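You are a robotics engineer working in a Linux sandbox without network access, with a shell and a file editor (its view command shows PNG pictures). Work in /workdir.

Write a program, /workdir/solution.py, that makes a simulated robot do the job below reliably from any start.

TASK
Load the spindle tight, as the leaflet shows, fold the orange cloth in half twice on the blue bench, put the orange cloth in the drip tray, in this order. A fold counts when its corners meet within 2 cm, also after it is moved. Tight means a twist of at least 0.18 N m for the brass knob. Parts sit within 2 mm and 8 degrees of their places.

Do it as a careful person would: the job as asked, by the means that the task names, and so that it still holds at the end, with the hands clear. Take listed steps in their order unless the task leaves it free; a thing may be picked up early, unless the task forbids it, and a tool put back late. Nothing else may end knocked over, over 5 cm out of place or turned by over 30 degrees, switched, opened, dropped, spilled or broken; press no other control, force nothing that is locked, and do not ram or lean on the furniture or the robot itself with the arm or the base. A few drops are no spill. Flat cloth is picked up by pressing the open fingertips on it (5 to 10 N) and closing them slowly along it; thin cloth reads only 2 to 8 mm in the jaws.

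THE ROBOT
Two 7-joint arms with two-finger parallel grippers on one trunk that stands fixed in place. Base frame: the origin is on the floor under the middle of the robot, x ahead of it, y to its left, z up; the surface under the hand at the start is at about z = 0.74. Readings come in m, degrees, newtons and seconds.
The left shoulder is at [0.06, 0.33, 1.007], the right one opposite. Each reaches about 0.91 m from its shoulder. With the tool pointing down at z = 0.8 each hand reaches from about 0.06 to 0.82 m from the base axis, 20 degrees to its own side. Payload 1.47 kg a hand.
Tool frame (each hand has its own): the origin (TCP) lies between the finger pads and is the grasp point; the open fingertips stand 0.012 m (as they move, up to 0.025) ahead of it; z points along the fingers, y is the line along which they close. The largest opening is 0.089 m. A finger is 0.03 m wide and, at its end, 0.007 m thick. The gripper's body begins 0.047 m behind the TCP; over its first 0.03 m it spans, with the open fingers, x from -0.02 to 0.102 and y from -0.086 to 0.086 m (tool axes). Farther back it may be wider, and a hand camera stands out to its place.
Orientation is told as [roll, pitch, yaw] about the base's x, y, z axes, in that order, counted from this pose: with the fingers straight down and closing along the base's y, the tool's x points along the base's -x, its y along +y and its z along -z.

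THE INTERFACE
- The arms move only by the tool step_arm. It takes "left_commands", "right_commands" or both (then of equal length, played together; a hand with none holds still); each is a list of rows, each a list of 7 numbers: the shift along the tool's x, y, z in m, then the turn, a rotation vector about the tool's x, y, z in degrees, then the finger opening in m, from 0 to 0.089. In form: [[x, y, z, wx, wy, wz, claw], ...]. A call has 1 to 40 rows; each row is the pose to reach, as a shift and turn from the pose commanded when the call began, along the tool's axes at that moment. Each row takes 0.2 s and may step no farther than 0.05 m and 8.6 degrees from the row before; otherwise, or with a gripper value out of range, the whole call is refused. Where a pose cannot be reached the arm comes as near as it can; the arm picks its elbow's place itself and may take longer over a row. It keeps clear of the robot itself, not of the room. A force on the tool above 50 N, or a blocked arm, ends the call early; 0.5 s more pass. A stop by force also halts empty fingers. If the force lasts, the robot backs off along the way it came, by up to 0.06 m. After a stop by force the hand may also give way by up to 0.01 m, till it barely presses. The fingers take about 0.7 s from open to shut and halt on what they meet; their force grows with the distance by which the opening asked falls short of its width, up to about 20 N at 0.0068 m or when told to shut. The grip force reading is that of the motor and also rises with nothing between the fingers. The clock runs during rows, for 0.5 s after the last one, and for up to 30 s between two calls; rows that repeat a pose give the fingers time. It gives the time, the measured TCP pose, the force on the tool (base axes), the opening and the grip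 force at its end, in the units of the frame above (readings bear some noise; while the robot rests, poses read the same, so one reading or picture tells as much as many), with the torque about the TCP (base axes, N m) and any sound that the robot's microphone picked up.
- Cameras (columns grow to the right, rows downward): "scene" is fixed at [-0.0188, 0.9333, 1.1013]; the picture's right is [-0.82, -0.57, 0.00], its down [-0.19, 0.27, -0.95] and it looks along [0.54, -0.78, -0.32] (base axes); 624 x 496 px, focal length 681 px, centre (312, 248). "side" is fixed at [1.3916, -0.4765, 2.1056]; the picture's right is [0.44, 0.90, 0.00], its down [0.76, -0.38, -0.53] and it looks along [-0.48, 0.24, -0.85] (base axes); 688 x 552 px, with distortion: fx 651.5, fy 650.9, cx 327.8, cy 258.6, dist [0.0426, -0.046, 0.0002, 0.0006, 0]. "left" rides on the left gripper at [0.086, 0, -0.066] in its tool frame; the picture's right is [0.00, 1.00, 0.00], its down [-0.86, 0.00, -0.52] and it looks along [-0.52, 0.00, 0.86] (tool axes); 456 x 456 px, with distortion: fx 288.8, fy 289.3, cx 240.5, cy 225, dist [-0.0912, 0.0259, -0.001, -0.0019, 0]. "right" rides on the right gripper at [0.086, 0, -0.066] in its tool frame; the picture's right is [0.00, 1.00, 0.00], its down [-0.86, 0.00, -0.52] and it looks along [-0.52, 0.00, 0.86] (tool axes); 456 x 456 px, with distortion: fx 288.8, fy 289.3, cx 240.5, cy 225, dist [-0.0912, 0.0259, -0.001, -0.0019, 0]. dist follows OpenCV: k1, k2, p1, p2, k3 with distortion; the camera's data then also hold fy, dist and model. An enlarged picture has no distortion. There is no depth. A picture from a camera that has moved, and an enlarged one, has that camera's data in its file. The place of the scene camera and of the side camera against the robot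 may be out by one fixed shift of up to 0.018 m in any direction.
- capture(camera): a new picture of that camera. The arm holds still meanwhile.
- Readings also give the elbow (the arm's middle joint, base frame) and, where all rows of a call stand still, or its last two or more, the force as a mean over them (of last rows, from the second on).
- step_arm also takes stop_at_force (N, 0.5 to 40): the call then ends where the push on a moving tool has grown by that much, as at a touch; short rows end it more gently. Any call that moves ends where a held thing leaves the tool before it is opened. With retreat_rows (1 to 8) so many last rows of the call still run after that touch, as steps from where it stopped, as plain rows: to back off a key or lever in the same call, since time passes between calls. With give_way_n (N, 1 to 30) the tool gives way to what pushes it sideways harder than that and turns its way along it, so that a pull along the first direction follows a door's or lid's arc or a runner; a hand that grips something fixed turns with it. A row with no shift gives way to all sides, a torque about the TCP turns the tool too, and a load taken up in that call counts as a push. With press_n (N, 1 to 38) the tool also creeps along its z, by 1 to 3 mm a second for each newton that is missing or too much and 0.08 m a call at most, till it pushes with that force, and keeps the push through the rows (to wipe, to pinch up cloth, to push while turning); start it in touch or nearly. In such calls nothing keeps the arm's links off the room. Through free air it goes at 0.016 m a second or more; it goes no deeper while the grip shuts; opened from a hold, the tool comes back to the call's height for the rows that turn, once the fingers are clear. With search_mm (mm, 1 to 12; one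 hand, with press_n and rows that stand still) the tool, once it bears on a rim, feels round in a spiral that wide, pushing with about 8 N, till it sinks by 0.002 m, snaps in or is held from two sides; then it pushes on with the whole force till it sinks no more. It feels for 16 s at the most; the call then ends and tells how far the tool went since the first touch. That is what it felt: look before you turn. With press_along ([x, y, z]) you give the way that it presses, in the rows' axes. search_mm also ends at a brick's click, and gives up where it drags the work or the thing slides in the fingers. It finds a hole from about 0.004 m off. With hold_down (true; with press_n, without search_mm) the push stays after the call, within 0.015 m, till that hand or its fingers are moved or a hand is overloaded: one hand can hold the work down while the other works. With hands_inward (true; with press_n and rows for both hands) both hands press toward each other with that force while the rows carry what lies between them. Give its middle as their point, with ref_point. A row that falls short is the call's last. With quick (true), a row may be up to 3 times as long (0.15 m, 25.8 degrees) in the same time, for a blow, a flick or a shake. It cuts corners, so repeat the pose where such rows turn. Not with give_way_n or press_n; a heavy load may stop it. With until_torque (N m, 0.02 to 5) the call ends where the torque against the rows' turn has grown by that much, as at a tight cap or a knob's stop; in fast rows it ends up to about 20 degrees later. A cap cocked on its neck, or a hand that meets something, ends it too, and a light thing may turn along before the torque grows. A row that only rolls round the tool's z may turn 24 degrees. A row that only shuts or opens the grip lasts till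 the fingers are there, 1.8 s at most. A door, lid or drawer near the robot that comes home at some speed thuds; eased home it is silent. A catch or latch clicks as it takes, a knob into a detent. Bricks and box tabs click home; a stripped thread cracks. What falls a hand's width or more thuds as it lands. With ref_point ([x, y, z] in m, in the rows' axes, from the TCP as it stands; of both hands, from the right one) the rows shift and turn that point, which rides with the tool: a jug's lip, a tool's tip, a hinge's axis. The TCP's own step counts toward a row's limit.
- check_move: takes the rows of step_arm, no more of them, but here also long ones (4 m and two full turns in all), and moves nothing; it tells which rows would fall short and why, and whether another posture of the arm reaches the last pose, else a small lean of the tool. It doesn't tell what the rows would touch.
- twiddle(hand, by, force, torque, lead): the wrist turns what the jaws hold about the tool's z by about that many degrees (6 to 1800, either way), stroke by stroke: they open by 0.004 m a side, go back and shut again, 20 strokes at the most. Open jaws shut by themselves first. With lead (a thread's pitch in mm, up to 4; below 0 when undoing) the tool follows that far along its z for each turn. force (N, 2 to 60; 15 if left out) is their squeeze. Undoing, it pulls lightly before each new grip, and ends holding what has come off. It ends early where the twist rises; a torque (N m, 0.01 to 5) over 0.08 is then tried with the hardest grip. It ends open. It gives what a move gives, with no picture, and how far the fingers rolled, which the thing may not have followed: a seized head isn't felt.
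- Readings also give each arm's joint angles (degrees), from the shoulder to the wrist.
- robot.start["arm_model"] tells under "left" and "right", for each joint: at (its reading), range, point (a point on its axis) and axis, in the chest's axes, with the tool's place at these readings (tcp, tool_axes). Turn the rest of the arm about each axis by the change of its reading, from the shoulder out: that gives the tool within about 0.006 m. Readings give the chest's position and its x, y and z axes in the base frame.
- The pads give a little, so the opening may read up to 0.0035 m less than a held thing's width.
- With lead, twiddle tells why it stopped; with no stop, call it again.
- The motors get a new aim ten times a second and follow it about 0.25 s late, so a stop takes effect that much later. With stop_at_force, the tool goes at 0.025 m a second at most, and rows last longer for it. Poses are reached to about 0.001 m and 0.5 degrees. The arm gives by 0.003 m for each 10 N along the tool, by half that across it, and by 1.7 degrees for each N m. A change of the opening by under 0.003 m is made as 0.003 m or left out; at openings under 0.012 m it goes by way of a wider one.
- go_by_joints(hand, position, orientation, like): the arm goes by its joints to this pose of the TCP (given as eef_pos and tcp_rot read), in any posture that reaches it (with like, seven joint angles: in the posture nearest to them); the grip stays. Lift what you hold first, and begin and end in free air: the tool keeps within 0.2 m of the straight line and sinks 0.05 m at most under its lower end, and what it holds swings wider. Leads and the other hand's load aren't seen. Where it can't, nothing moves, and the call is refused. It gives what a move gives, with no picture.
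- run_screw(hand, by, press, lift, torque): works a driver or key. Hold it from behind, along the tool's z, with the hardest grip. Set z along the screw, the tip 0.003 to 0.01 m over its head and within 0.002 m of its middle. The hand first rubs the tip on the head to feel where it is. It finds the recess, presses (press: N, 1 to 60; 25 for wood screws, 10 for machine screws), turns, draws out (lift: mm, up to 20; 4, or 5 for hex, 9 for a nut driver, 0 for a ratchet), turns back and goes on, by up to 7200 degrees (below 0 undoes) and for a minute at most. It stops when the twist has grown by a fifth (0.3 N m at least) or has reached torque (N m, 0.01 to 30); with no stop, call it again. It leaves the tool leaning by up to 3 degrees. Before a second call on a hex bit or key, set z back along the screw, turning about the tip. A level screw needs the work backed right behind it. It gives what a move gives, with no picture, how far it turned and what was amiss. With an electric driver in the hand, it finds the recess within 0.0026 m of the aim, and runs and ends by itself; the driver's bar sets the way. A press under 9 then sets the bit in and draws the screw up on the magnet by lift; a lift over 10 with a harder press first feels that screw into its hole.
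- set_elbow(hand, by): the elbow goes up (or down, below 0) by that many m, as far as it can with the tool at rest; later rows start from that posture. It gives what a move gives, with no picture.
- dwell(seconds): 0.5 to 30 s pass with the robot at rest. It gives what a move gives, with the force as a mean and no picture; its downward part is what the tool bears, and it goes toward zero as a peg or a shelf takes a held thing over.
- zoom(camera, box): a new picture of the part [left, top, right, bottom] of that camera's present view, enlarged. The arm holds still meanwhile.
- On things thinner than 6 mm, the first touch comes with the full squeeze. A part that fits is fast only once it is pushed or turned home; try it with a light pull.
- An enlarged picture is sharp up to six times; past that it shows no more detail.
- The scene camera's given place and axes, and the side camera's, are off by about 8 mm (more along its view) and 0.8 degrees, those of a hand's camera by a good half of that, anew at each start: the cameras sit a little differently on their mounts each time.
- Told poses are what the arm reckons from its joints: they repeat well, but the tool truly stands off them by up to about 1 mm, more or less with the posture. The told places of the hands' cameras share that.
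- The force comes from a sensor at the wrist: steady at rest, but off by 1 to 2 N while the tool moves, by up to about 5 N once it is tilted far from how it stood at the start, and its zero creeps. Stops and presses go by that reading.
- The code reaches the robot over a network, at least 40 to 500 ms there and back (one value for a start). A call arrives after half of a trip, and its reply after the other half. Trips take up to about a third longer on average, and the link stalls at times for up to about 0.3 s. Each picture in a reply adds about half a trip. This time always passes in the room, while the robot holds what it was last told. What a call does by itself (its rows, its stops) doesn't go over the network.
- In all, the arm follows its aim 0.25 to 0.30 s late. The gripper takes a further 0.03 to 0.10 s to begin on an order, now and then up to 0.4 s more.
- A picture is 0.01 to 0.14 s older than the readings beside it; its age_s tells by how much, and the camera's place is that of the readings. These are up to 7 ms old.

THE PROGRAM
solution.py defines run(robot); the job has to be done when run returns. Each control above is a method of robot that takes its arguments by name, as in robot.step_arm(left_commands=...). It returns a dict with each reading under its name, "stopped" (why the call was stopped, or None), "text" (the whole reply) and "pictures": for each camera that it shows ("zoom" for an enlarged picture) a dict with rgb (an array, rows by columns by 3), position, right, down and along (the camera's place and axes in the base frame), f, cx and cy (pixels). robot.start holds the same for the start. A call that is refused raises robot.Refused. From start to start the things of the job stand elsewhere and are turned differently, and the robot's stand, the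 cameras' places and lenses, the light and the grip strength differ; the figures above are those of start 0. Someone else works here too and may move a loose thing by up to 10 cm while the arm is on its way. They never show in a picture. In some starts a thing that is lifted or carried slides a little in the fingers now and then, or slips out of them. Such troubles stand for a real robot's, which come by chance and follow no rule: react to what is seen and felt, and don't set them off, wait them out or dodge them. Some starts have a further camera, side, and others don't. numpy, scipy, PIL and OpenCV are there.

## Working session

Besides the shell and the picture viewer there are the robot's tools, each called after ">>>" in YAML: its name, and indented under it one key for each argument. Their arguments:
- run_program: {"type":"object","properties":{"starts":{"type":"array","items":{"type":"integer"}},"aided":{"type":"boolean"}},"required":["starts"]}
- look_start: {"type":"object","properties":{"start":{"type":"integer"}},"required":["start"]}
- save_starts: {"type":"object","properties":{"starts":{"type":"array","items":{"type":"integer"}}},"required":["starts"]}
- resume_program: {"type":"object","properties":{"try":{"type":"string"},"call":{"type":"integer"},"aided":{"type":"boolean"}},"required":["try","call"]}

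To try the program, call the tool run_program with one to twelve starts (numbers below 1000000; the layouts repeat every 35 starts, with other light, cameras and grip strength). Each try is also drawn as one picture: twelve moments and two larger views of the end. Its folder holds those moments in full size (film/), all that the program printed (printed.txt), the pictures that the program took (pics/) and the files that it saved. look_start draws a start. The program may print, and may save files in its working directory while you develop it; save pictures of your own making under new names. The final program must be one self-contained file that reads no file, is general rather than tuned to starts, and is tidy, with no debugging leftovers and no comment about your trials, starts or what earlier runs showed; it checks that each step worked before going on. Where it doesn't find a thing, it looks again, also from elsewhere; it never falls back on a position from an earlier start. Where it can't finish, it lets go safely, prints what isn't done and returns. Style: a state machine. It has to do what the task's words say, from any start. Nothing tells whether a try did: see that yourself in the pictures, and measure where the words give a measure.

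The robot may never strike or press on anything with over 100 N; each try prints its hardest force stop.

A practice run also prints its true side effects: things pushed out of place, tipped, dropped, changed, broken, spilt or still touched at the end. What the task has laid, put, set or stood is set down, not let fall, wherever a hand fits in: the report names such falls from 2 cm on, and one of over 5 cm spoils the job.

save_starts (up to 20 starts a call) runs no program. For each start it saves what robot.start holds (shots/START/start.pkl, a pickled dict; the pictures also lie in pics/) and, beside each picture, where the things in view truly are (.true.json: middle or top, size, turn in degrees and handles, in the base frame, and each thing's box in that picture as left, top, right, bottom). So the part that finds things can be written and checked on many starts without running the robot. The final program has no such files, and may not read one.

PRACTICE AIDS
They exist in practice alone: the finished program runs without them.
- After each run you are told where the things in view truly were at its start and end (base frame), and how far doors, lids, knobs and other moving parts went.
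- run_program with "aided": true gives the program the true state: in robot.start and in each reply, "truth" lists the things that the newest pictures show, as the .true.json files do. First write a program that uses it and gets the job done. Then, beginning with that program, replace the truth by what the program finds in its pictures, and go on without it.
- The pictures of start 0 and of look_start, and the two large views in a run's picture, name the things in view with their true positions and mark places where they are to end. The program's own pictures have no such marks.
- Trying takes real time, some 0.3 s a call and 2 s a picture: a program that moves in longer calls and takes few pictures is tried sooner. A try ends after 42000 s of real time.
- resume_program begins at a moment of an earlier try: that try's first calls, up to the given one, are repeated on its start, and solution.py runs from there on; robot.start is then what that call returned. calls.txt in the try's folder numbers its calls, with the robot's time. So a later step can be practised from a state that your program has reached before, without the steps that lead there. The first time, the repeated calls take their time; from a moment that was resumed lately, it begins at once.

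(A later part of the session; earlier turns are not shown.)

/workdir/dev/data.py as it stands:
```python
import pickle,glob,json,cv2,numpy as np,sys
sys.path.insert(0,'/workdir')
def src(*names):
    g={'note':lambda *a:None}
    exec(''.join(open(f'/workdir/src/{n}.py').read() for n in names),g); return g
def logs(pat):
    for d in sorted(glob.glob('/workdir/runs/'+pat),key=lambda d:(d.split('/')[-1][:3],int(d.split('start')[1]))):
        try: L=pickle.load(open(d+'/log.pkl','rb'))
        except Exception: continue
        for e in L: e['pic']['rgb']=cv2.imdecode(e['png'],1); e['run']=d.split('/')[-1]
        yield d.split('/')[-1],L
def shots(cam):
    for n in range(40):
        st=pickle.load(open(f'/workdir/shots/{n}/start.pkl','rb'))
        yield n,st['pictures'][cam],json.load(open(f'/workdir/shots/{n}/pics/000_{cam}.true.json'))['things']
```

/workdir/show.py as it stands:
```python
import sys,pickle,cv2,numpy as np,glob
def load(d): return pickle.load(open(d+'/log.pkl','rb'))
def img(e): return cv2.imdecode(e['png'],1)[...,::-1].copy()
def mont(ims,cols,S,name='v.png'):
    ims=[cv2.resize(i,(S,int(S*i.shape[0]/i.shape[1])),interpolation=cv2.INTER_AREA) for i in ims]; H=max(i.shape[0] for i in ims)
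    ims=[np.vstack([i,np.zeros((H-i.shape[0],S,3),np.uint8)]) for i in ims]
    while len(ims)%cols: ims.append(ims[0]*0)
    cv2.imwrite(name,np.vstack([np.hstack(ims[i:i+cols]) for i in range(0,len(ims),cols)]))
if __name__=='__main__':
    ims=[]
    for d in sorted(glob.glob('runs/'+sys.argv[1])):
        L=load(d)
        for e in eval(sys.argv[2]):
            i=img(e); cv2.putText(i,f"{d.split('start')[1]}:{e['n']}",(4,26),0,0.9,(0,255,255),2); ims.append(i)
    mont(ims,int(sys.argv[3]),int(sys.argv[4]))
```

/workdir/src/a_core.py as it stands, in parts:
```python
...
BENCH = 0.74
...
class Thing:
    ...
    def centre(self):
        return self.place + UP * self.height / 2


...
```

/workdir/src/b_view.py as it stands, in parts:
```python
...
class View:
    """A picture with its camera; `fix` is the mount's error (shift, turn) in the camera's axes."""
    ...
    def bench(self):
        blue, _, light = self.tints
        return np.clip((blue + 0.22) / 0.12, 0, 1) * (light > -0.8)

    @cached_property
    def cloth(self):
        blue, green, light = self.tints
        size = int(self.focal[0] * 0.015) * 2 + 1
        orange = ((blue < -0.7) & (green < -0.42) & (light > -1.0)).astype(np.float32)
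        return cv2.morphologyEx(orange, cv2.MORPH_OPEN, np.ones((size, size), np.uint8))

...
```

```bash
            if self.foot()[2] < self.stack_top + 0.009:
                return
            self.feel_for_hole()
            if self.foot()[2] > SHAFT_TIP - 0.001:
                break
        raise Trouble('the part does not go down the shaft')

    def thread(self):
        arms, kind = self.arms, self.held.kind
        seat = self.choose([self.carrying(self.spindle.place, self.stack_top, yaw)
                            for yaw in np.arange(0.0, 360.0, 10.0)], but=self.spindle)
        self.line_up(seat.yaw)
        try:
            self.slide_down_shaft()
        except Slipped:
            arms.grip(LEFT, 2 * kind.radius + 0.016)
            blocked = arms.move(LEFT, self.carrying(self.spindle.place, self.stack_top + 0.002), stop_at_force=4)
            arms.grip(LEFT, 2 * kind.radius - 0.006)
            if blocked or not self.grips(kind):
                raise
        arms.grip(LEFT, 2 * kind.radius + 0.012)
        self.held, self.loaded = None, self.loaded + 1
        arms.go(LEFT, self.above(arms.aim[LEFT]), step=0.025)
        return self.fetch

    def hold_base(self):
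        """The right hand's fingertips press on the foot of the spindle, either side of the stack."""
        arms = self.arms
        azimuth = arms.azimuth(RIGHT, self.spindle.place)
        self.travel(LEFT, self.choose([Pose.tips(at(self.spindle.place, TRAVEL), azimuth + turn, 0.0,
                                                 arms.aim[LEFT].width) for turn in (150, 180, 210)]))
        self.spot(self.spindle)
        ahead = direction(azimuth)
        hold = Pose.placing([-0.015, 0.0, finger_reach(0.054)],
                            at(self.spindle.place, BENCH + DISC.height) - ahead * 0.016,
                            azimuth + 180, LOWEST_LEAN - 1, 0.054)
        self.come_in_low(RIGHT, hold)
        arms.settle(RIGHT, hold.moved(UP * 0.008 - ahead * 0.07))
        self.spot(self.spindle, 0.003)
        if arms.move(RIGHT, hold.moved(UP * 0.008), stop_at_force=4):
            raise Trouble('the right hand met the stack')
        arms.move(RIGHT, hold.moved(-UP * 0.006), stop_at_force=3)
        if abs(arms.point(RIGHT)[2] - hold.point[2]) > 0.004:
            raise Trouble('the right hand missed the foot of the spindle')
        arms.move(RIGHT, arms.aim[RIGHT], hold=8, press_n=20, hold_down=True,
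                  press_along=(hold.axes.T @ -UP).tolist())
        if arms.lift_force(RIGHT) < 12:
            raise Trouble('the right hand does not hold the spindle down')
        return self.start_knob if self.held else self.screw_down

    def resists_pull(self, free):
        """Whether the knob stays on the shaft under a light pull."""
        arms, start, height = self.arms, self.arms.aim[LEFT], self.foot()[2]
        for rise in np.arange(0.003, 0.012, 0.002):
            arms.move(LEFT, start.moved(UP * rise), hold=2)
            self.check_hold()
            if self.foot()[2] > height + 0.003:
                return False
            if arms.lift_force(LEFT) < free - 3.5:
                arms.move(LEFT, start.moved(UP * 0.001))
                return True
        return False

    def start_knob(self):
        arms = self.arms
        for attempt in range(3):
            self.line_up(arms.azimuth(RIGHT, self.spindle.place) + 180)
            wound_up = arms.azimuth(LEFT, self.spindle.place) + 340
            for height in (0.015, 0.005):
                arms.settle(LEFT, self.carrying(self.spindle.place, SHAFT_TIP + height, wound_up))
            free = arms.lift_force(LEFT)
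            if not self.lower_to(SHAFT_TIP - 0.01):
                raise Trouble('the knob missed the shaft')
            if attempt:
                self.feel_for_hole()
            for _ in range(2):
                arms.move(LEFT, arms.aim[LEFT]._replace(yaw=arms.aim[LEFT].yaw - 150), press_n=4)
                self.check_hold()
            if self.resists_pull(free):
                self.spindle.place = at(self.foot(), BENCH)
                self.held, self.loaded = None, len(STACK)
                arms.grip(LEFT, 0.04)
                return self.screw_down
        raise Trouble('the knob does not take the thread')

    def twiddle(self, angle, torque, force):
        """Turns the knob in; tells whether the twist rose to `torque`."""
        arms, place = self.arms, self.spindle.place
        arms.go(LEFT, Pose.placing([0.0, 0.0, finger_reach(2 * KNOB.radius)], at(place, SHAFT_TIP + 0.006),
                                   arms.azimuth(LEFT, place) + 280, 0.0, 0.04))
        reply = arms.call('twiddle', hand=LEFT, by=angle, torque=torque, force=force, lead=THREAD_PITCH_MM)
        arms.take_reading(LEFT)
        arms.aim[LEFT] = arms.wound(LEFT, arms.aim[LEFT].opened(0.04))
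        return 'rose to the torque' in (reply['stopped'] or '')

    def screw_down(self):
        arms = self.arms
        if not (any(self.twiddle(1000, 0.1, 15) for _ in range(4))
                and any(self.twiddle(120, 0.21, 60) for _ in range(2))):
            raise Trouble('the knob does not come tight')
        self.twiddle(120, 0.3, 60)
        top = Pose.tips(at(self.spindle.place, self.stack_top), arms.aim[LEFT].yaw, 0.0, 0.006)
        arms.go(LEFT, top.opened(0.04).moved(UP * 0.018), top.moved(UP * 0.012), hold=3)
        arms.move(LEFT, top.moved(-UP * 0.005), stop_at_force=2.5)
        note('knob top', arms.point(LEFT)[2] - top.point[2])
        if arms.point(LEFT)[2] > top.point[2] + 0.0035:
            raise Trouble('the knob is stuck short of the stack')
        self.tight = True
        arms.go(LEFT, self.above(arms.aim[LEFT], TRAVEL + 0.03))
        self.leave_low(RIGHT)
        self.spot(self.spindle)
        return self.inspect_cloth

    # ----- folding the cloth -----

    def inspect_cloth(self):
        """Looks at the cloth and tells from its outline how far the folding has got."""
        stages = (((1, 1), self.fold_once), ((0.5, 1), self.fold_again), ((0.5, 0.5), self.stow))
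        for lean in (-CAMERA_TILT, -22.0, -12.0):
            near = self.cloth.middle
            view = self.overlook(LEFT, near - 0.05 * direction(self.arms.azimuth(LEFT, near)), lean)
            cloth = find_cloth(view, near, 0.002 * 2 ** self.folds)
            tag(view, 'cloth', cloth=cloth and tuple(cloth))
            if cloth:
                self.cloth = cloth
                for folds, (shares, step) in enumerate(stages):
                    if cloth.measures(*shares) and np.linalg.norm(cloth.middle - near) < 0.08:
                        self.folds = folds
                        return step
        raise Trouble('the cloth does not lie squarely')

    def pinch(self, poses, press, least, shift=np.zeros(3)):
        """Presses the open fingers on the cloth and shuts them slowly along it."""
        arms = self.arms
        for hand, pose in poses.items():
            self.travel(hand, pose)
        arms.sweep({hand: [pose.moved(UP * 0.03)] for hand, pose in poses.items()})
        for hand in poses:
            if not lies_as_seen(self.eyes.look(hand), self.cloth, 0.006 if hand == LEFT else 0.02):
                raise Trouble('the cloth is not where it was')
        arms.sweep({hand: [pose.moved(UP * 0.012)] for hand, pose in poses.items()})
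        arms.play({hand: [arms.aim[hand]] for hand in poses}, hold=6, press_n=press)
        if arms.play({hand: [arms.aim[hand].moved(shift).opened(0.0)] for hand in poses},
                     ramp=12, hold=2, press_n=press):
            arms.play({hand: [arms.aim[hand].opened(0.0)] for hand in poses}, hold=2)
        note('pinch', [arms.width(hand) for hand in poses])
        if min(arms.width(hand) for hand in poses) < least:
            raise Trouble('the fingers did not catch the cloth')

    def drape(self, grips, way, stations, width=0.0, **options):
        """Takes the fingertips through (distance along `way`, height) stations."""
        self.arms.sweep({hand: [Pose.tips(at(point + way * far, BENCH + high), yaw, lean, 0.0).opened(width)
                                for far, high in stations]
                         for hand, (point, yaw, lean) in grips.items()}, **options)

    def fold_once(self):
        """Lifts the cloth by its middle line, so that it hangs double, and lays it down that way."""
        arms, cloth = self.arms, self.cloth
        ahead, left, middle = cloth.ahead, cloth.left, cloth.middle
        poses = {hand: Pose.tips(middle + left * side * (cloth.width / 2 - 0.016), cloth.yaw + 90 * side, 0.0, 0.04)
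                 for hand, side in ((LEFT, 1), (RIGHT, -1))}
        self.pinch(poses, 7, 0.0012)
        crease = np.clip(0.41 - middle[0], -0.13, -0.03)
        grips = {hand: (middle + ahead * crease + left * side * 0.131, arms.aim[hand].yaw, 0.0)
                 for hand, side in ((LEFT, 1), (RIGHT, -1))}
        self.drape(grips, -ahead, [(crease, 0.156)], step=0.02)
        self.drape(grips, -ahead, [(-0.178, 0.158)], step=0.02, hold=2)
        self.drape(grips, -ahead, [(-0.035, 0.02), (0.0, 0.008)], step=0.015)
        self.drape(grips, -ahead, [(0.01, 0.008), (0.03, 0.011)], width=0.02, ramp=3)
        arms.sweep({hand: [self.above(arms.aim[hand].opened(0.03))] for hand in grips})
        self.travel(RIGHT, self.park(RIGHT))
        self.cloth = cloth._replace(middle=middle + ahead * (crease + CLOTH_SIDE / 4))
        return self.inspect_cloth

    def fold_again(self):
        """The same across the strip: both hands lift its middle line, both layers together."""
        cloth = self.cloth
        edge = cloth.middle + cloth.ahead * cloth.length / 2
        points = {LEFT: edge - cloth.ahead * 0.143, RIGHT: edge}
        poses = {LEFT: Pose.tips(points[LEFT], cloth.yaw, 18.0, 0.04),
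                 RIGHT: Pose.tips(points[RIGHT], cloth.yaw + 180, 18.0, 0.04)}
        self.pinch(poses, 5, 0.003)
        grips = {hand: (points[hand] + cloth.left * 0.04, self.arms.aim[hand].yaw, 18.0) for hand in poses}
        way = -cloth.left
        self.drape(grips, way, [(0.04, 0.16)], step=0.02)
        self.drape(grips, way, [(-0.02, 0.16), (-0.10, 0.16)], step=0.02, hold=3)
        self.drape(grips, way, [(-0.08, 0.135), (-0.026, 0.12), (0.034, 0.06), (0.075, 0.015)], step=0.012)
        self.drape(grips, way, [(0.075, 0.015)], width=0.022, hold=1)
        self.drape(grips, way, [(0.105, 0.025), (0.115, 0.15)], width=0.022, step=0.015)
        self.travel(RIGHT, self.park(RIGHT))
        self.cloth = cloth._replace(middle=cloth.middle + cloth.left * 0.04)
        return self.inspect_cloth

    def see_tray(self):
        near = np.array([0.5, -0.42, BENCH])
        for lean in (-CAMERA_TILT, -22.0, -12.0):
            view = self.overlook(RIGHT, near - [0.04, 0.0, 0.0], lean)
            tray = find_tray(view, near)
            tag(view, 'tray', tray=tray)
            if tray and np.linalg.norm(tray[0] - near) < 0.12:
                return tray
            near = tray[0] if tray else near
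        raise Trouble('the drip tray is nowhere to be seen')

    def stow(self):
        """Draws the folded cloth by its crease over the tray's rim."""
        arms, cloth = self.arms, self.cloth
        self.travel(LEFT, self.park(LEFT))
        centre, turn = self.see_tray()
        left, yaw = cloth.left, cloth.yaw + 180
        start = cloth.middle - left * (cloth.width / 2 - 0.03)
        self.pinch({RIGHT: Pose.tips(start - left * 0.02, yaw, 0.0, 0.04)}, 4, 0.003, shift=left * 0.02)
        way = direction(turn - 90)
        end = centre + way * 0.05
        pull = 0.4 * np.linalg.norm(end - start)
        knots = np.array([start, start - left * pull * 0.5, end - way * pull * 1.3, end])
        path = []
        for t in np.linspace(0, 1, 12):
            point = np.array([(1 - t) ** 3, 3 * (1 - t) ** 2 * t, 3 * (1 - t) * t * t, t ** 3]) @ knots
            path.append(arms.wound(RIGHT, Pose.tips(at(point, BENCH + min(0.05, 0.026 + t * 0.6)),
                                                    yaw + (turn + 180 - yaw) * min(1, 1.5 * t), 0.0, 0.0)))
        arms.go(RIGHT, *path, step=0.015)
        down = Pose.tips(at(end + way * 0.01, BENCH + 0.02), path[-1].yaw, 0.0, 0.0)
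        arms.go(RIGHT, down, step=0.01)
        arms.grip(RIGHT, 0.03)
        arms.go(RIGHT, down.opened(0.03).moved(way * 0.02 + UP * 0.02))
        self.cloth = cloth._replace(middle=centre)
        return self.inspect_tray

    def inspect_tray(self):
        near = self.cloth.middle
        view = self.overlook(RIGHT, near - 0.04 * direction(self.arms.azimuth(RIGHT, near)))
        tray, cloth = find_tray(view, near), find_cloth(view, near, 0.012)
        tag(view, 'cloth', cloth=cloth and tuple(cloth), tray=tray)
        if not (tray and cloth):
            raise Trouble('the cloth is not to be seen in the tray')
        self.cloth = cloth
        corners = np.array([cloth.middle + cloth.ahead * cloth.length * a + cloth.left * cloth.width * b
                            for a, b in product((-0.5, 0.5), repeat=2)])
        sides = np.array([direction(tray[1]), direction(tray[1] + 90)])
        note('in tray', np.abs((corners - tray[0]) @ sides.T).max())
        if np.abs((corners - tray[0]) @ sides.T).max() > TRAY_SIDE / 2:
            raise Trouble('the cloth hangs over the rim of the tray')
        self.stowed = True
        if not cloth.measures(0.5, 0.5):
            self.folds = 0
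            return self.give_up
        print('The spindle is loaded tight and the folded cloth lies in the drip tray.')
        return None


def run(robot):
    Job(robot).run()
E
sed -i 's/^from functools import cached_property/from copy import copy\nfrom functools import cached_property/' src/a_core.py
cat > src/z_dev.py <<'E'


import pickle, traceback, builtins
np.set_printoptions(precision=4, suppress=True, linewidth=200)
LOG = open('dbg.txt', 'w'); TRACE = open('trace.txt', 'w'); PICS = []; STATE = {}
NAMES = {'dipping spindle': DISC, 'white spacer': SPACER, 'large stator': LARGE, 'medium stator': MEDIUM, 'small stator': SMALL, 'brass knob': KNOB}
def note(*a): builtins.print(*[round(float(x), 4) if isinstance(x, (float, np.floating)) else x for x in a], file=LOG, flush=True)
def print(*a): note('PRINT', *a); builtins.print(*a)
def mm(x): return np.round(np.asarray(x, float) * 1000, 1).tolist()
def tag(view, name, **k):
    view.picture['log'].update(tag=name, **k); T = view.picture.get('truth') or []
    if name == 'cloth' and k['cloth']:
        c = Cloth(*k['cloth']); s = f'cloth {np.round(c.middle[:2], 3)} yaw {c.yaw:.0f} size {mm([c.length, c.width])}'
        for t in T:
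            if t['name'] == 'orange cloth':
                C = (np.array(t['own_corners']) - c.middle) @ np.array([c.ahead, c.left]).T; D = np.linalg.norm(np.array(t['own_corners'])[:, None] - np.array(t['own_corners']), axis=2)
                s += f' own {np.round(C * 1000).astype(int).tolist()} near {np.sort(D, 1)[:, 1].max() * 1000:.0f} far {D.max() * 1000:.0f}'
        note(s)
    if k.get('tray'):
        for t in T:
            if t['name'] == 'drip tray' and 'centre' in t: note('tray', np.round(k['tray'][0][:2], 3), k['tray'][1], 'err', mm((k['tray'][0] - t['centre'])[:2]), round((k['tray'][1] - t['yaw'] + 45) % 90 - 45))
class Spy:
    def __init__(s, robot): s.r = robot; s.start = robot.start; s.Refused = robot.Refused; s.n = 0; s.last = robot.start
    def __getattr__(s, name):
        def call(**k):
            try: r = getattr(s.r, name)(**k)
            except s.Refused as e: note('REFUSED', name, str(e)[:300]); raise
            s.n += 1
            if 'left_eef_pos' in r:
                s.last = r
                for h in ('left', 'right'):
                    if h + '_commands' in k or k.get('hand') == h: builtins.print(s.n, r['time_s'], name, h[0], len(k.get(h + '_commands', [])), {a: b for a, b in k.items() if a in ('press_n', 'stop_at_force', 'search_mm')} or '', r[h + '_eef_pos'], r[h + '_tcp_rot'], r[h + '_wrist_force'], r[h + '_gripper_width'], r[h + '_grip_force'], [round(x) for x in r[h + '_joint angles']], (r['stopped'] or '')[:40], file=TRACE, flush=True)
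            if r.get('stopped') and 'as much as was asked' not in r['stopped'] and name != 'twiddle': note('  !', s.n, r['stopped'][:120])
            if name == 'twiddle': note('  twiddle', k['by'], k['torque'], r.get('fingers rolled'), (r['stopped'] or '')[-28:], round(r['left_joint angles'][6]))
            for x in r['text'].split('\n'):
                if x.startswith('sound') or 'heard' in x or 'microphone' in x: note('  sound', s.n, x[:100])
            if 'search_mm' in k: note('  search', s.n, [x for x in r['text'].split('\n') if not x.startswith(('left_', 'right_', 'time_s', 'chest')) and 'joints allow' not in x])
            if name in ('capture', 'zoom'):
                p = r['pictures'][k['camera'] if name == 'capture' else 'zoom']; p['truth'] = r.get('truth')
                e = dict(n=s.n, cam=k['camera'], kind_of=name, box=k.get('box'), state=STATE.get('state'), fix=STATE['job'].eyes.fix[k['camera']].copy() if k['camera'] in (LEFT, RIGHT) else None, pic={a: b for a, b in p.items() if a not in ('rgb', 'truth')}, png=cv2.imencode('.png', p['rgb'])[1], truth=r.get('truth'),
                         read={a: b for a, b in s.last.items() if a.startswith(('left', 'right'))}); PICS.append(e); p['log'] = e
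            return r
        return call
def nearest(T, kind, place): return min((t for t in T or [] if NAMES.get(t['name']) is kind), key=lambda t: np.linalg.norm((t['centre'] - place)[:2]), default=None)
def traced(f):
    def g(self):
        STATE['state'] = f.__name__; note(f'[{self.arms.robot.n}]', f.__name__, self.arms.reply['time_s']); r = f(self)
        if f.__name__ == 'calibrate': x = self.eyes.fix[LEFT]; note('fix', mm(x[:3]), np.round(np.degrees(x[3:]), 2))
        if f.__name__ == 'survey':
            T = [t for v in self.views for t in v.picture['truth'] or []]; E = [(th, nearest(T, th.kind, th.place)) for th in self.loose + [self.spindle]]
            note('seen', len(self.views), 'views', len(self.loose), 'missing', [k.name for k in self.missing()], 'maxerr', max([round(1000 * np.linalg.norm((th.place - t['centre'])[:2])) for th, t in E if t] + [0]), [(th.kind.name, np.round(th.place[:2], 3), np.round(th.axis, 2), t and t['tilt']) for th, t in E if not th.stands or t and 10 < t['tilt'] < 170] or '')
        return r
    g.__name__ = f.__name__; return g
for _n in ('wake recover give_up survey calibrate fetch put_down thread hold_base start_knob screw_down inspect_cloth fold_once fold_again stow inspect_tray spread').split():
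    if hasattr(Job, _n): setattr(Job, _n, traced(getattr(Job, _n)))
_spot, _identify, _slide = Job.spot, identify, Job.slide_down_shaft
def spot(self, thing, reach=0.012):
    guess = thing.place.copy(); n = len(PICS)
    try: return _spot(self, thing, reach)
    finally:
        e = PICS[-1]; e.update(tag='locate', kind=thing.kind.name, guess=guess, found=thing.place.copy(), axis=thing.axis); t = nearest(e['truth'], thing.kind, guess)
        if t and self.calibrated:
            err = (thing.place - t['centre'])[:2]; STATE.setdefault('errs', []).append(np.linalg.norm(err))
            if np.linalg.norm(err) > 0.002: note('  spot err', e['n'], thing.kind.name, mm(err))
        if self.held and e['truth']:
            t = min((t for t in e['truth'] if NAMES.get(t['name']) is self.held.kind and t['centre'][2] > 0.85), key=lambda t: np.linalg.norm(t['centre'] - self.foot()), default=None)
            if t:
                err = np.array(t['centre']) - UP * self.held.kind.height / 2 - self.foot()
                if np.linalg.norm(err) > 0.0025 or t['tilt'] > 2: note('  held err', mm(err), t['tilt'])
Job.spot = spot
def identify(view, guess):
    r = _identify(view, guess); view.picture['log'].update(tag='identify', guess=guess, kind=r and r.kind.name); return r
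def slide(self):
    _slide(self); STATE.setdefault('seats', []).append(self.foot()[2] - self.stack_top)
Job.slide_down_shaft = slide
def run(robot):
    spy = Spy(robot); job = STATE['job'] = Job(spy)
    try: (START(job) if 'START' in globals() else job.run())
    except Exception:
        note('\n'.join(x for x in traceback.format_exc().split('\n') if x.strip(' ~^'))[-400:])
    note('seats', mm(STATE.get('seats', [])), 'spot errs', mm(np.percentile(STATE.get('errs', [0]), [50, 100])), 'time', job.arms.reply['time_s'], 'pics', len(PICS))
    pickle.dump(PICS, open('log.pkl', 'wb'))
E
cat > src/s_cal.py <<'E'
def START(job):
    state = job.wake
    while state.__name__ != 'fetch': state = state()
    job.loaded = 0; job.tight = True
    job.inspect_cloth(); job.travel(LEFT, job.park(LEFT)); job.see_tray()
E
./bld a_core b_view c_vision d_job z_dev s_cal; cd dev; cat > t3.py <<'E'
from t1 import *
bad=0;n=0
for name,L in logs('031_start*'):
    for e in L:
        if e.get('tag')!='locate' or e['n']%3: continue
        v=View(e['pic'],np.zeros(6)); t0=time.time(); th=identify(v,e['guess']); n+=1
        if not th or th.kind.name!=e['kind'] or not th.stands: print(name,e['n'],e['kind'],th and (th.kind.name,th.axis,(th.place-e['guess'])*1000),round(time.time()-t0,1))
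print(n)
E
time python3 t3.py
```

```text
031_start0 75 medium stator ('small stator', array([0., 0., 1.]), array([-1.6, -3.6,  0. ])) 0.1
031_start0 78 medium stator None 0.6
031_start1 111 small stator ('knob', array([-0., -0., -1.]), array([-0.7,  2.5,  0. ])) 0.1
031_start1 114 small stator ('knob', array([-0., -0., -1.]), array([-0.5,  5.9,  0. ])) 0.1
031_start3 111 spacer None 0.5
031_start3 114 spacer None 0.5
031_start5 114 small stator ('knob', array([-0., -0., -1.]), array([-5.4,  3.9,  0. ])) 0.1
031_start5 117 small stator ('knob', array([-0., -0., -1.]), array([-8.2,  6.7,  0. ])) 0.1
031_start5 135 knob None 0.6
031_start14 21 spacer ('small stator', array([0., 0., 1.]), array([ 1.6, -2.8,  0. ])) 0.1
031_start14 39 large stator ('knob', array([-0., -0., -1.]), array([ 2.2, -1.3,  0. ])) 0.1
031_start14 63 spindle None 0.6
031_start25 39 large stator None 0.6
031_start25 117 small stator ('knob', array([-0., -0., -1.]), array([ 1.8, -0.3,  0. ])) 0.1
57
real	0m11.016s
user	0m10.493s
sys	0m0.381s
```

```bash
cd /workdir && python3 - <<'E'
s=open('src/b_view.py').read()
s=s.replace('''        blue, _, light = self.tints
        return np.clip((blue + 0.22) / 0.12, 0, 1) * (light > -0.8)
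''','''        blue, green, light = self.tints
        return np.clip((blue + 0.22) / 0.12, 0, 1) * (light > -0.7) * (green < 0.15 + blue / 2)
''')
s=s.replace("size = int(self.focal[0] * 0.015) * 2 + 1","size = int(self.focal[0] * 0.006 / (self.centre[2] - BENCH)) * 2 + 1")
open('src/b_view.py','w').write(s)
E
cd dev; python3 t3.py; cat > t4.py <<'E'
from t1 import *
from show import mont
ims=[]
for name,L in logs('031_start*'):
    for e in L:
        if (name[9:],e['n']) in (('0',75),('1',111),('5',114),('14',21),('14',39),('3',111),('3',114),('25',39)):
            v=View(e['pic'],np.zeros(6)); ims+=[e['pic']['rgb'][...,::-1],np.dstack([v.clutter*255]*3).astype(np.uint8)]
mont(ims,8,228,'/workdir/v.png')
E
python3 t4.py; cd ..; ./bld a_core b_view c_vision d_job z_dev s_cal
```

```text
031_start0 78 medium stator None 0.6
031_start1 114 small stator ('knob', array([-0., -0., -1.]), array([-0.5,  5.9,  0. ])) 0.1
031_start3 111 spacer None 0.6
031_start3 114 spacer None 0.6
031_start5 117 small stator ('knob', array([-0., -0., -1.]), array([-8.2,  6.7,  0. ])) 0.1
031_start5 135 knob None 0.5
031_start14 21 spacer ('small stator', array([0., 0., 1.]), array([ 1.6, -2.8,  0. ])) 0.1
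031_start14 39 large stator None 0.6
031_start14 63 spindle None 0.5
57
```

View /workdir/v.png

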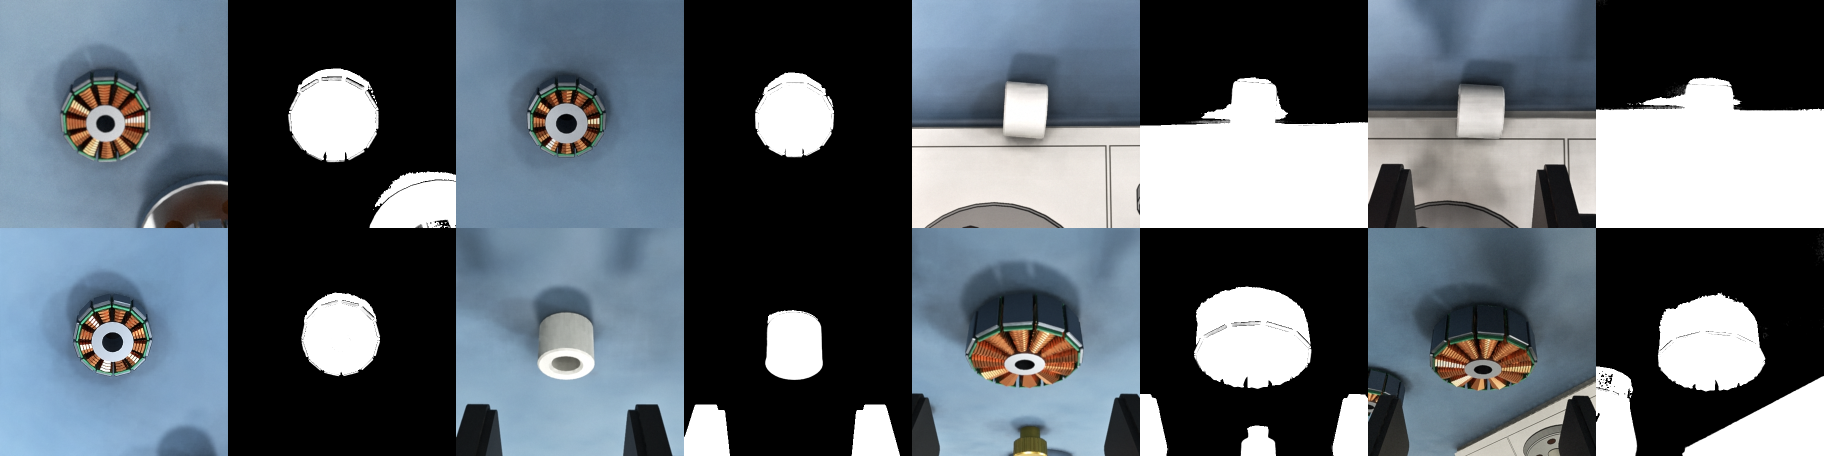

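>>> run_program:
  starts: [0,2,7,9,12,14,17,21]
  aided: true

```text
start 0: the program ran to its end; ended at 7 s after 2 calls; force stops 0; side effects: none; picture: runs/032_start0/film.png
truly, at the start (base frame, m): dipping spindle middle [0.558, 0.13, 0.795], turned -176.0 degrees; white spacer middle [0.641, 0.12, 0.747], turned -160.0 degrees; large stator middle [0.415, 0.253, 0.75], turned 59.0 degrees; white spacer middle [0.626, 0.206, 0.747], turned 55.0 degrees; medium stator middle [0.47, 0.134, 0.748], turned 82.0 degrees; white spacer middle [0.566, 0.404, 0.747], turned -103.0 degrees; small stator middle [0.426, 0.331, 0.747], turned -12.0 degrees; brass knob middle [0.355, 0.401, 0.751], turned -77.0 degrees; orange cloth middle [0.455, -0.135, 0.741], its own corners [[0.314, 0.017, 0.741], [0.299, -0.271, 0.741], [0.596, -0.287, 0.741], [0.608, -0.003, 0.741]], 100% lying open; blue bench top [0.6, -0.1, 0.74], turned -90.0 degrees; drip tray top [0.495, -0.453, 0.744], turned -82.0 degrees; leaflet middle [0.816, 0.261, 0.873], turned -89.0 degrees; drip tray middle [0.495, -0.453, 0.75], turned -82.0 degrees
truly, at the end (base frame, m): dipping spindle middle [0.558, 0.13, 0.795], turned -176.0 degrees; white spacer middle [0.641, 0.12, 0.747], turned -160.0 degrees; large stator middle [0.415, 0.253, 0.75], turned 59.0 degrees; white spacer middle [0.626, 0.206, 0.747], turned 55.0 degrees; medium stator middle [0.47, 0.134, 0.748], turned 82.0 degrees; white spacer middle [0.566, 0.404, 0.747], turned -103.0 degrees; small stator middle [0.426, 0.331, 0.747], turned -12.0 degrees; brass knob middle [0.355, 0.401, 0.751], turned -77.0 degrees; orange cloth middle [0.455, -0.135, 0.741], its own corners [[0.314, 0.017,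 0.741], [0.299, -0.271, 0.741], [0.596, -0.287, 0.741], [0.608, -0.003, 0.741]], 100% lying open; blue bench top [0.6, -0.1, 0.74], turned -90.0 degrees; drip tray top [0.495, -0.453, 0.744], turned -82.0 degrees; drip tray middle [0.495, -0.453, 0.75], turned -82.0 degrees

start 2: the program ran to its end; ended at 7 s after 2 calls; force stops 0; side effects: none; picture: runs/032_start2/film.png
truly, at the start (base frame, m): dipping spindle middle [0.548, 0.15, 0.795], turned 102.0 degrees; white spacer middle [0.549, 0.277, 0.747], turned -178.0 degrees; large stator middle [0.662, 0.201, 0.75], turned -27.0 degrees; white spacer middle [0.702, 0.383, 0.747], turned 164.0 degrees; medium stator middle [0.458, 0.221, 0.748], turned -178.0 degrees; white spacer middle [0.545, 0.374, 0.747], turned 70.0 degrees; small stator middle [0.347, 0.154, 0.747], turned 149.0 degrees; brass knob middle [0.451, 0.156, 0.751], turned 81.0 degrees; orange cloth middle [0.573, -0.084, 0.741], its own corners [[0.421, 0.057, 0.741], [0.428, -0.232, 0.741], [0.725, -0.225, 0.741], [0.716, 0.059, 0.741]], 100% lying open; blue bench top [0.65, -0.05, 0.74], turned -90.0 degrees; drip tray top [0.621, -0.349, 0.744], turned -91.0 degrees; leaflet middle [0.862, 0.226, 0.873], turned -92.0 degrees; drip tray middle [0.621, -0.349, 0.75], turned -91.0 degrees
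truly, at the end (base frame, m): dipping spindle middle [0.548, 0.15, 0.795], turned 102.0 degrees; white spacer middle [0.549, 0.277, 0.747], turned -178.0 degrees; large stator middle [0.662, 0.201, 0.75], turned -27.0 degrees; white spacer middle [0.702, 0.383, 0.747], turned 164.0 degrees; medium stator middle [0.458, 0.221, 0.748], turned -178.0 degrees; white spacer middle [0.545, 0.374, 0.747], turned 70.0 degrees; small stator middle [0.347, 0.154, 0.747], turned 149.0 degrees; brass knob middle [0.451, 0.156, 0.751], turned 81.0 degrees; orange cloth middle [0.573, -0.084, 0.741], its own corners [[0.421, 0.057, 0.741], [0.428, -0.232, 0.741], [0.725, -0.225, 0.741], [0.716, 0.059, 0.741]], 100% lying open; blue bench top [0.65, -0.05, 0.74], turned -90.0 degrees; drip tray top [0.621, -0.349, 0.744], turned -91.0 degrees; drip tray middle [0.621, -0.349, 0.75], turned -91.0 degrees

start 7: the program ran to its end; ended at 8 s after 2 calls; force stops 0; side effects: none; picture: runs/032_start7/film.png
truly, at the start (base frame, m): dipping spindle middle [0.499, 0.163, 0.795], turned -7.0 degrees; white spacer middle [0.421, 0.426, 0.747], turned -90.0 degrees; large stator middle [0.613, 0.157, 0.75], turned -47.0 degrees; white spacer middle [0.367, 0.436, 0.747], turned -107.0 degrees; medium stator middle [0.432, 0.353, 0.748], turned 52.0 degrees; white spacer middle [0.553, 0.239, 0.747], turned -25.0 degrees; small stator middle [0.504, 0.276, 0.747], turned -84.0 degrees; brass knob middle [0.339, 0.141, 0.751], turned -92.0 degrees; orange cloth middle [0.542, -0.066, 0.741], its own corners [[0.383, 0.067, 0.741], [0.404, -0.221, 0.741], [0.701, -0.199, 0.741], [0.677, 0.083, 0.741]], 100% lying open; blue bench top [0.65, -0.05,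 0.74], turned -90.0 degrees; drip tray top [0.496, -0.378, 0.744], turned -91.0 degrees; drip tray middle [0.496, -0.378, 0.75], turned -91.0 degrees; leaflet middle [0.818, 0.284, 0.873], turned -86.0 degrees
truly, at the end (base frame, m): dipping spindle middle [0.499, 0.163, 0.795], turned -7.0 degrees; white spacer middle [0.421, 0.426, 0.747], turned -90.0 degrees; large stator middle [0.613, 0.157, 0.75], turned -47.0 degrees; white spacer middle [0.367, 0.436, 0.747], turned -107.0 degrees; medium stator middle [0.432, 0.353, 0.748], turned 52.0 degrees; white spacer middle [0.553, 0.239, 0.747], turned -25.0 degrees; small stator middle [0.504, 0.276, 0.747], turned -84.0 degrees; brass knob middle [0.339, 0.141, 0.751], turned -92.0 degrees; orange cloth middle [0.542, -0.066, 0.741], its own corners [[0.383, 0.067, 0.741], [0.404, -0.221, 0.741], [0.701, -0.199, 0.741], [0.677, 0.083, 0.741]], 100% lying open; blue bench top [0.65, -0.05, 0.74], turned -90.0 degrees; drip tray top [0.496, -0.378, 0.744], turned -91.0 degrees; drip tray middle [0.496, -0.378, 0.75], turned -91.0 degrees

start 9: the program ran to its end; ended at 7 s after 2 calls; force stops 0; side effects: none; picture: runs/032_start9/film.png
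truly, at the start (base frame, m): dipping spindle middle [0.57, 0.218, 0.795], turned 51.0 degrees; white spacer middle [0.45, 0.308, 0.747], turned -107.0 degrees; large stator middle [0.606, 0.063, 0.75], turned 178.0 degrees; white spacer middle [0.272, 0.135, 0.747], turned 5.0 degrees; medium stator middle [0.525, 0.111, 0.748], turned -61.0 degrees; white spacer middle [0.394, 0.151, 0.747], turned -33.0 degrees; small stator middle [0.293, 0.409, 0.747], turned -172.0 degrees; brass knob middle [0.436, 0.223, 0.751], turned -91.0 degrees; orange cloth middle [0.445, -0.127, 0.741], its own corners [[0.322, 0.04, 0.741], [0.275, -0.245, 0.741], [0.568, -0.294, 0.741], [0.612, -0.014, 0.741]], 100% lying open; blue bench top [0.55, -0.1, 0.74], turned -90.0 degrees; drip tray top [0.415, -0.487, 0.744], turned -55.0 degrees; leaflet middle [0.756, 0.149, 0.873], turned -93.0 degrees; drip tray middle [0.415, -0.487, 0.75], turned -55.0 degrees
truly, at the end (base frame, m): dipping spindle middle [0.57, 0.218, 0.795], turned 51.0 degrees; white spacer middle [0.45, 0.308, 0.747], turned -107.0 degrees; large stator middle [0.606, 0.063, 0.75], turned 178.0 degrees; white spacer middle [0.272, 0.135, 0.747], turned 5.0 degrees; medium stator middle [0.525, 0.111, 0.748], turned -61.0 degrees; white spacer middle [0.394, 0.151, 0.747], turned -33.0 degrees; small stator middle [0.293, 0.409, 0.747], turned -172.0 degrees; brass knob middle [0.436, 0.223, 0.751], turned -91.0 degrees; orange cloth middle [0.445, -0.127, 0.741], its own corners [[0.322, 0.04, 0.741], [0.275, -0.245, 0.741], [0.568, -0.294, 0.741], [0.612, -0.014, 0.741]], 100% lying open; blue bench top [0.55, -0.1, 0.74], turned -90.0 degrees; drip tray top [0.415, -0.487, 0.744], turned -55.0 degrees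; drip tray middle [0.415, -0.487, 0.75], turned -55.0 degrees

start 12: the program ran to its end; ended at 7 s after 2 calls; force stops 0; side effects: none; picture: runs/032_start12/film.png
truly, at the start (base frame, m): dipping spindle middle [0.573, 0.119, 0.795], turned -86.0 degrees; white spacer middle [0.47, 0.13, 0.747], turned 95.0 degrees; large stator middle [0.391, 0.093, 0.75], turned -129.0 degrees; white spacer middle [0.559, 0.225, 0.747], turned -155.0 degrees; medium stator middle [0.49, 0.323, 0.748], turned 53.0 degrees; white spacer middle [0.505, 0.167, 0.747], turned -25.0 degrees; small stator middle [0.449, 0.215, 0.747], turned 164.0 degrees; brass knob middle [0.338, 0.381, 0.751], turned 173.0 degrees; orange cloth middle [0.485, -0.119, 0.741], its own corners [[0.353, 0.041, 0.741], [0.321, -0.246, 0.741], [0.617, -0.279, 0.741], [0.646, 0.003, 0.741]], 100% lying open; blue bench top [0.6, -0.1, 0.74], turned -90.0 degrees; drip tray top [0.527, -0.396, 0.744], turned -89.0 degrees; leaflet middle [0.773, 0.238, 0.873], turned -98.0 degrees
truly, at the end (base frame, m): dipping spindle middle [0.573, 0.119, 0.795], turned -86.0 degrees; white spacer middle [0.47, 0.13, 0.747], turned 95.0 degrees; large stator middle [0.391, 0.093, 0.75], turned -129.0 degrees; white spacer middle [0.559, 0.225, 0.747], turned -155.0 degrees; medium stator middle [0.49, 0.323, 0.748], turned 53.0 degrees; white spacer middle [0.505, 0.167, 0.747], turned -25.0 degrees; small stator middle [0.449, 0.215, 0.747], turned 164.0 degrees; brass knob middle [0.338, 0.381, 0.751], turned 173.0 degrees; orange cloth middle [0.485, -0.119, 0.741], its own corners [[0.353, 0.041, 0.741], [0.321, -0.246, 0.741], [0.617, -0.279, 0.741], [0.646, 0.003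, 0.741]], 100% lying open; blue bench top [0.6, -0.1, 0.74], turned -90.0 degrees; drip tray top [0.527, -0.396, 0.744], turned -89.0 degrees; drip tray middle [0.527, -0.396, 0.75], turned -89.0 degrees

start 14: the program ran to its end; ended at 7 s after 2 calls; force stops 0; side effects: none; picture: runs/032_start14/film.png
truly, at the start (base frame, m): dipping spindle middle [0.687, 0.16, 0.795], turned 4.0 degrees; white spacer middle [0.594, 0.436, 0.747], turned 8.0 degrees; large stator middle [0.479, 0.262, 0.75], turned 66.0 degrees; white spacer middle [0.413, 0.431, 0.747], turned 104.0 degrees; medium stator middle [0.531, 0.488, 0.748], turned -76.0 degrees; white spacer middle [0.414, 0.18, 0.747], turned -118.0 degrees; small stator middle [0.515, 0.144, 0.747], turned -37.0 degrees; brass knob middle [0.6, 0.197, 0.751], turned 2.0 degrees; orange cloth middle [0.545, -0.091, 0.741], its own corners [[0.395, 0.052, 0.741], [0.398, -0.237, 0.741], [0.695, -0.234, 0.741], [0.69, 0.05, 0.741]], 100% lying open; blue bench top [0.65, -0.05, 0.74], turned -90.0 degrees; drip tray top [0.53, -0.412, 0.744], turned -91.0 degrees; drip tray middle [0.53, -0.412, 0.75], turned -91.0 degrees
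truly, at the end (base frame, m): dipping spindle middle [0.687, 0.16, 0.795], turned 4.0 degrees; white spacer middle [0.594, 0.436, 0.747], turned 8.0 degrees; large stator middle [0.479, 0.262, 0.75], turned 66.0 degrees; white spacer middle [0.413, 0.431, 0.747], turned 104.0 degrees; medium stator middle [0.531, 0.488, 0.748], turned -76.0 degrees; white spacer middle [0.414, 0.18, 0.747], turned -118.0 degrees; small stator middle [0.515, 0.144, 0.747], turned -37.0 degrees; brass knob middle [0.6, 0.197, 0.751], turned 2.0 degrees; orange cloth middle [0.545, -0.091, 0.741], its own corners [[0.395, 0.052, 0.741], [0.398, -0.237, 0.741], [0.695, -0.234, 0.741], [0.69, 0.05, 0.741]], 100% lying open; blue bench top [0.65, -0.05, 0.74], turned -90.0 degrees; drip tray top [0.53, -0.412, 0.744], turned -91.0 degrees; drip tray middle [0.53, -0.412, 0.75], turned -91.0 degrees

start 17: the program ran to its end; ended at 7 s after 2 calls; force stops 0; side effects: none; picture: runs/032_start17/film.png
truly, at the start (base frame, m): dipping spindle middle [0.519, 0.294, 0.795], turned -88.0 degrees; white spacer middle [0.462, 0.075, 0.747], turned -61.0 degrees; large stator middle [0.433, 0.187, 0.75], turned 111.0 degrees; white spacer middle [0.454, 0.119, 0.747], turned -148.0 degrees; medium stator middle [0.579, 0.168, 0.748], turned 136.0 degrees; white spacer middle [0.569, 0.079, 0.747], turned 19.0 degrees; small stator middle [0.368, 0.433, 0.747], turned -110.0 degrees; brass knob middle [0.64, 0.361, 0.751], turned 78.0 degrees; orange cloth middle [0.551, -0.1, 0.741], its own corners [[0.393, 0.034, 0.741], [0.412, -0.254, 0.741], [0.709, -0.235, 0.741], [0.688, 0.048, 0.741]], 100% lying open; blue bench top [0.65, -0.1, 0.74], turned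 -90.0 degrees; drip tray top [0.479, -0.386, 0.744], turned -85.0 degrees; drip tray middle [0.479, -0.386, 0.75], turned -85.0 degrees
truly, at the end (base frame, m): dipping spindle middle [0.519, 0.294, 0.795], turned -88.0 degrees; white spacer middle [0.462, 0.075, 0.747], turned -61.0 degrees; large stator middle [0.433, 0.187, 0.75], turned 111.0 degrees; white spacer middle [0.454, 0.119, 0.747], turned -148.0 degrees; medium stator middle [0.579, 0.168, 0.748], turned 136.0 degrees; white spacer middle [0.569, 0.079, 0.747], turned 19.0 degrees; small stator middle [0.368, 0.433, 0.747], turned -110.0 degrees; brass knob middle [0.64, 0.361, 0.751], turned 78.0 degrees; orange cloth middle [0.551, -0.1, 0.741], its own corners [[0.393, 0.034, 0.741], [0.412, -0.254, 0.741], [0.709, -0.235, 0.741], [0.688, 0.048, 0.741]], 100% lying open; blue bench top [0.65, -0.1, 0.74], turned -90.0 degrees; drip tray top [0.479, -0.386, 0.744], turned -85.0 degrees; drip tray middle [0.479, -0.386, 0.75], turned -85.0 degrees

start 21: the program ran to its end; ended at 7 s after 2 calls; force stops 0; side effects: none; picture: runs/032_start21/film.png
truly, at the start (base frame, m): dipping spindle middle [0.578, 0.078, 0.795], turned -85.0 degrees; white spacer middle [0.424, 0.077, 0.747], turned -66.0 degrees; large stator middle [0.587, 0.183, 0.75], turned -30.0 degrees; white spacer middle [0.549, 0.334, 0.747], turned 18.0 degrees; medium stator middle [0.496, 0.217, 0.748], turned -167.0 degrees; white spacer middle [0.561, 0.242, 0.747], turned 39.0 degrees; small stator middle [0.384, 0.285, 0.747], turned -23.0 degrees; brass knob middle [0.391, 0.225, 0.751], turned -39.0 degrees; orange cloth middle [0.48, -0.182, 0.741], its own corners [[0.338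, -0.031, 0.741], [0.325, -0.319, 0.741], [0.623, -0.333, 0.741], [0.632, -0.049, 0.741]], 100% lying open; blue bench top [0.65, -0.15, 0.74], turned -90.0 degrees; drip tray top [0.6, -0.472, 0.744], turned -106.0 degrees; leaflet middle [0.809, 0.112, 0.873], turned -97.0 degrees
truly, at the end (base frame, m): dipping spindle middle [0.578, 0.078, 0.795], turned -85.0 degrees; white spacer middle [0.424, 0.077, 0.747], turned -66.0 degrees; large stator middle [0.587, 0.183, 0.75], turned -30.0 degrees; white spacer middle [0.549, 0.334, 0.747], turned 18.0 degrees; medium stator middle [0.496, 0.217, 0.748], turned -167.0 degrees; white spacer middle [0.561, 0.242, 0.747], turned 39.0 degrees; small stator middle [0.384, 0.285, 0.747], turned -23.0 degrees; brass knob middle [0.391, 0.225, 0.751], turned -39.0 degrees; orange cloth middle [0.48, -0.182, 0.741], its own corners [[0.338, -0.031, 0.741], [0.325, -0.319, 0.741], [0.623, -0.333, 0.741], [0.632, -0.049, 0.741]], 100% lying open; blue bench top [0.65, -0.15, 0.74], turned -90.0 degrees; drip tray top [0.6, -0.472, 0.744], turned -106.0 degrees; drip tray middle [0.6, -0.472, 0.75], turned -106.0 degrees
```

```bash
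cd /workdir && cat runs/032_start0/dbg.txt
```

```text
[0] wake 0.0
[2] survey 6.6
}]', f.__name__, self.arms.reply['time_s']); r = f(self)
  File "solution.py", line 850, in survey
    view = self.overlook(LEFT, point, lean)
  File "solution.py", line 820, in overlook
    yaw = self.arms.azimuth(hand, point) + 180
  File "solution.py", line 201, in azimuth
    return heading(point - self.shoulder[hand])
ValueError: operands could not be broadcast together with shapes (2,) (3,) 
seats [] spot errs [0.0, 0.0] time 6.6 pics 0
```

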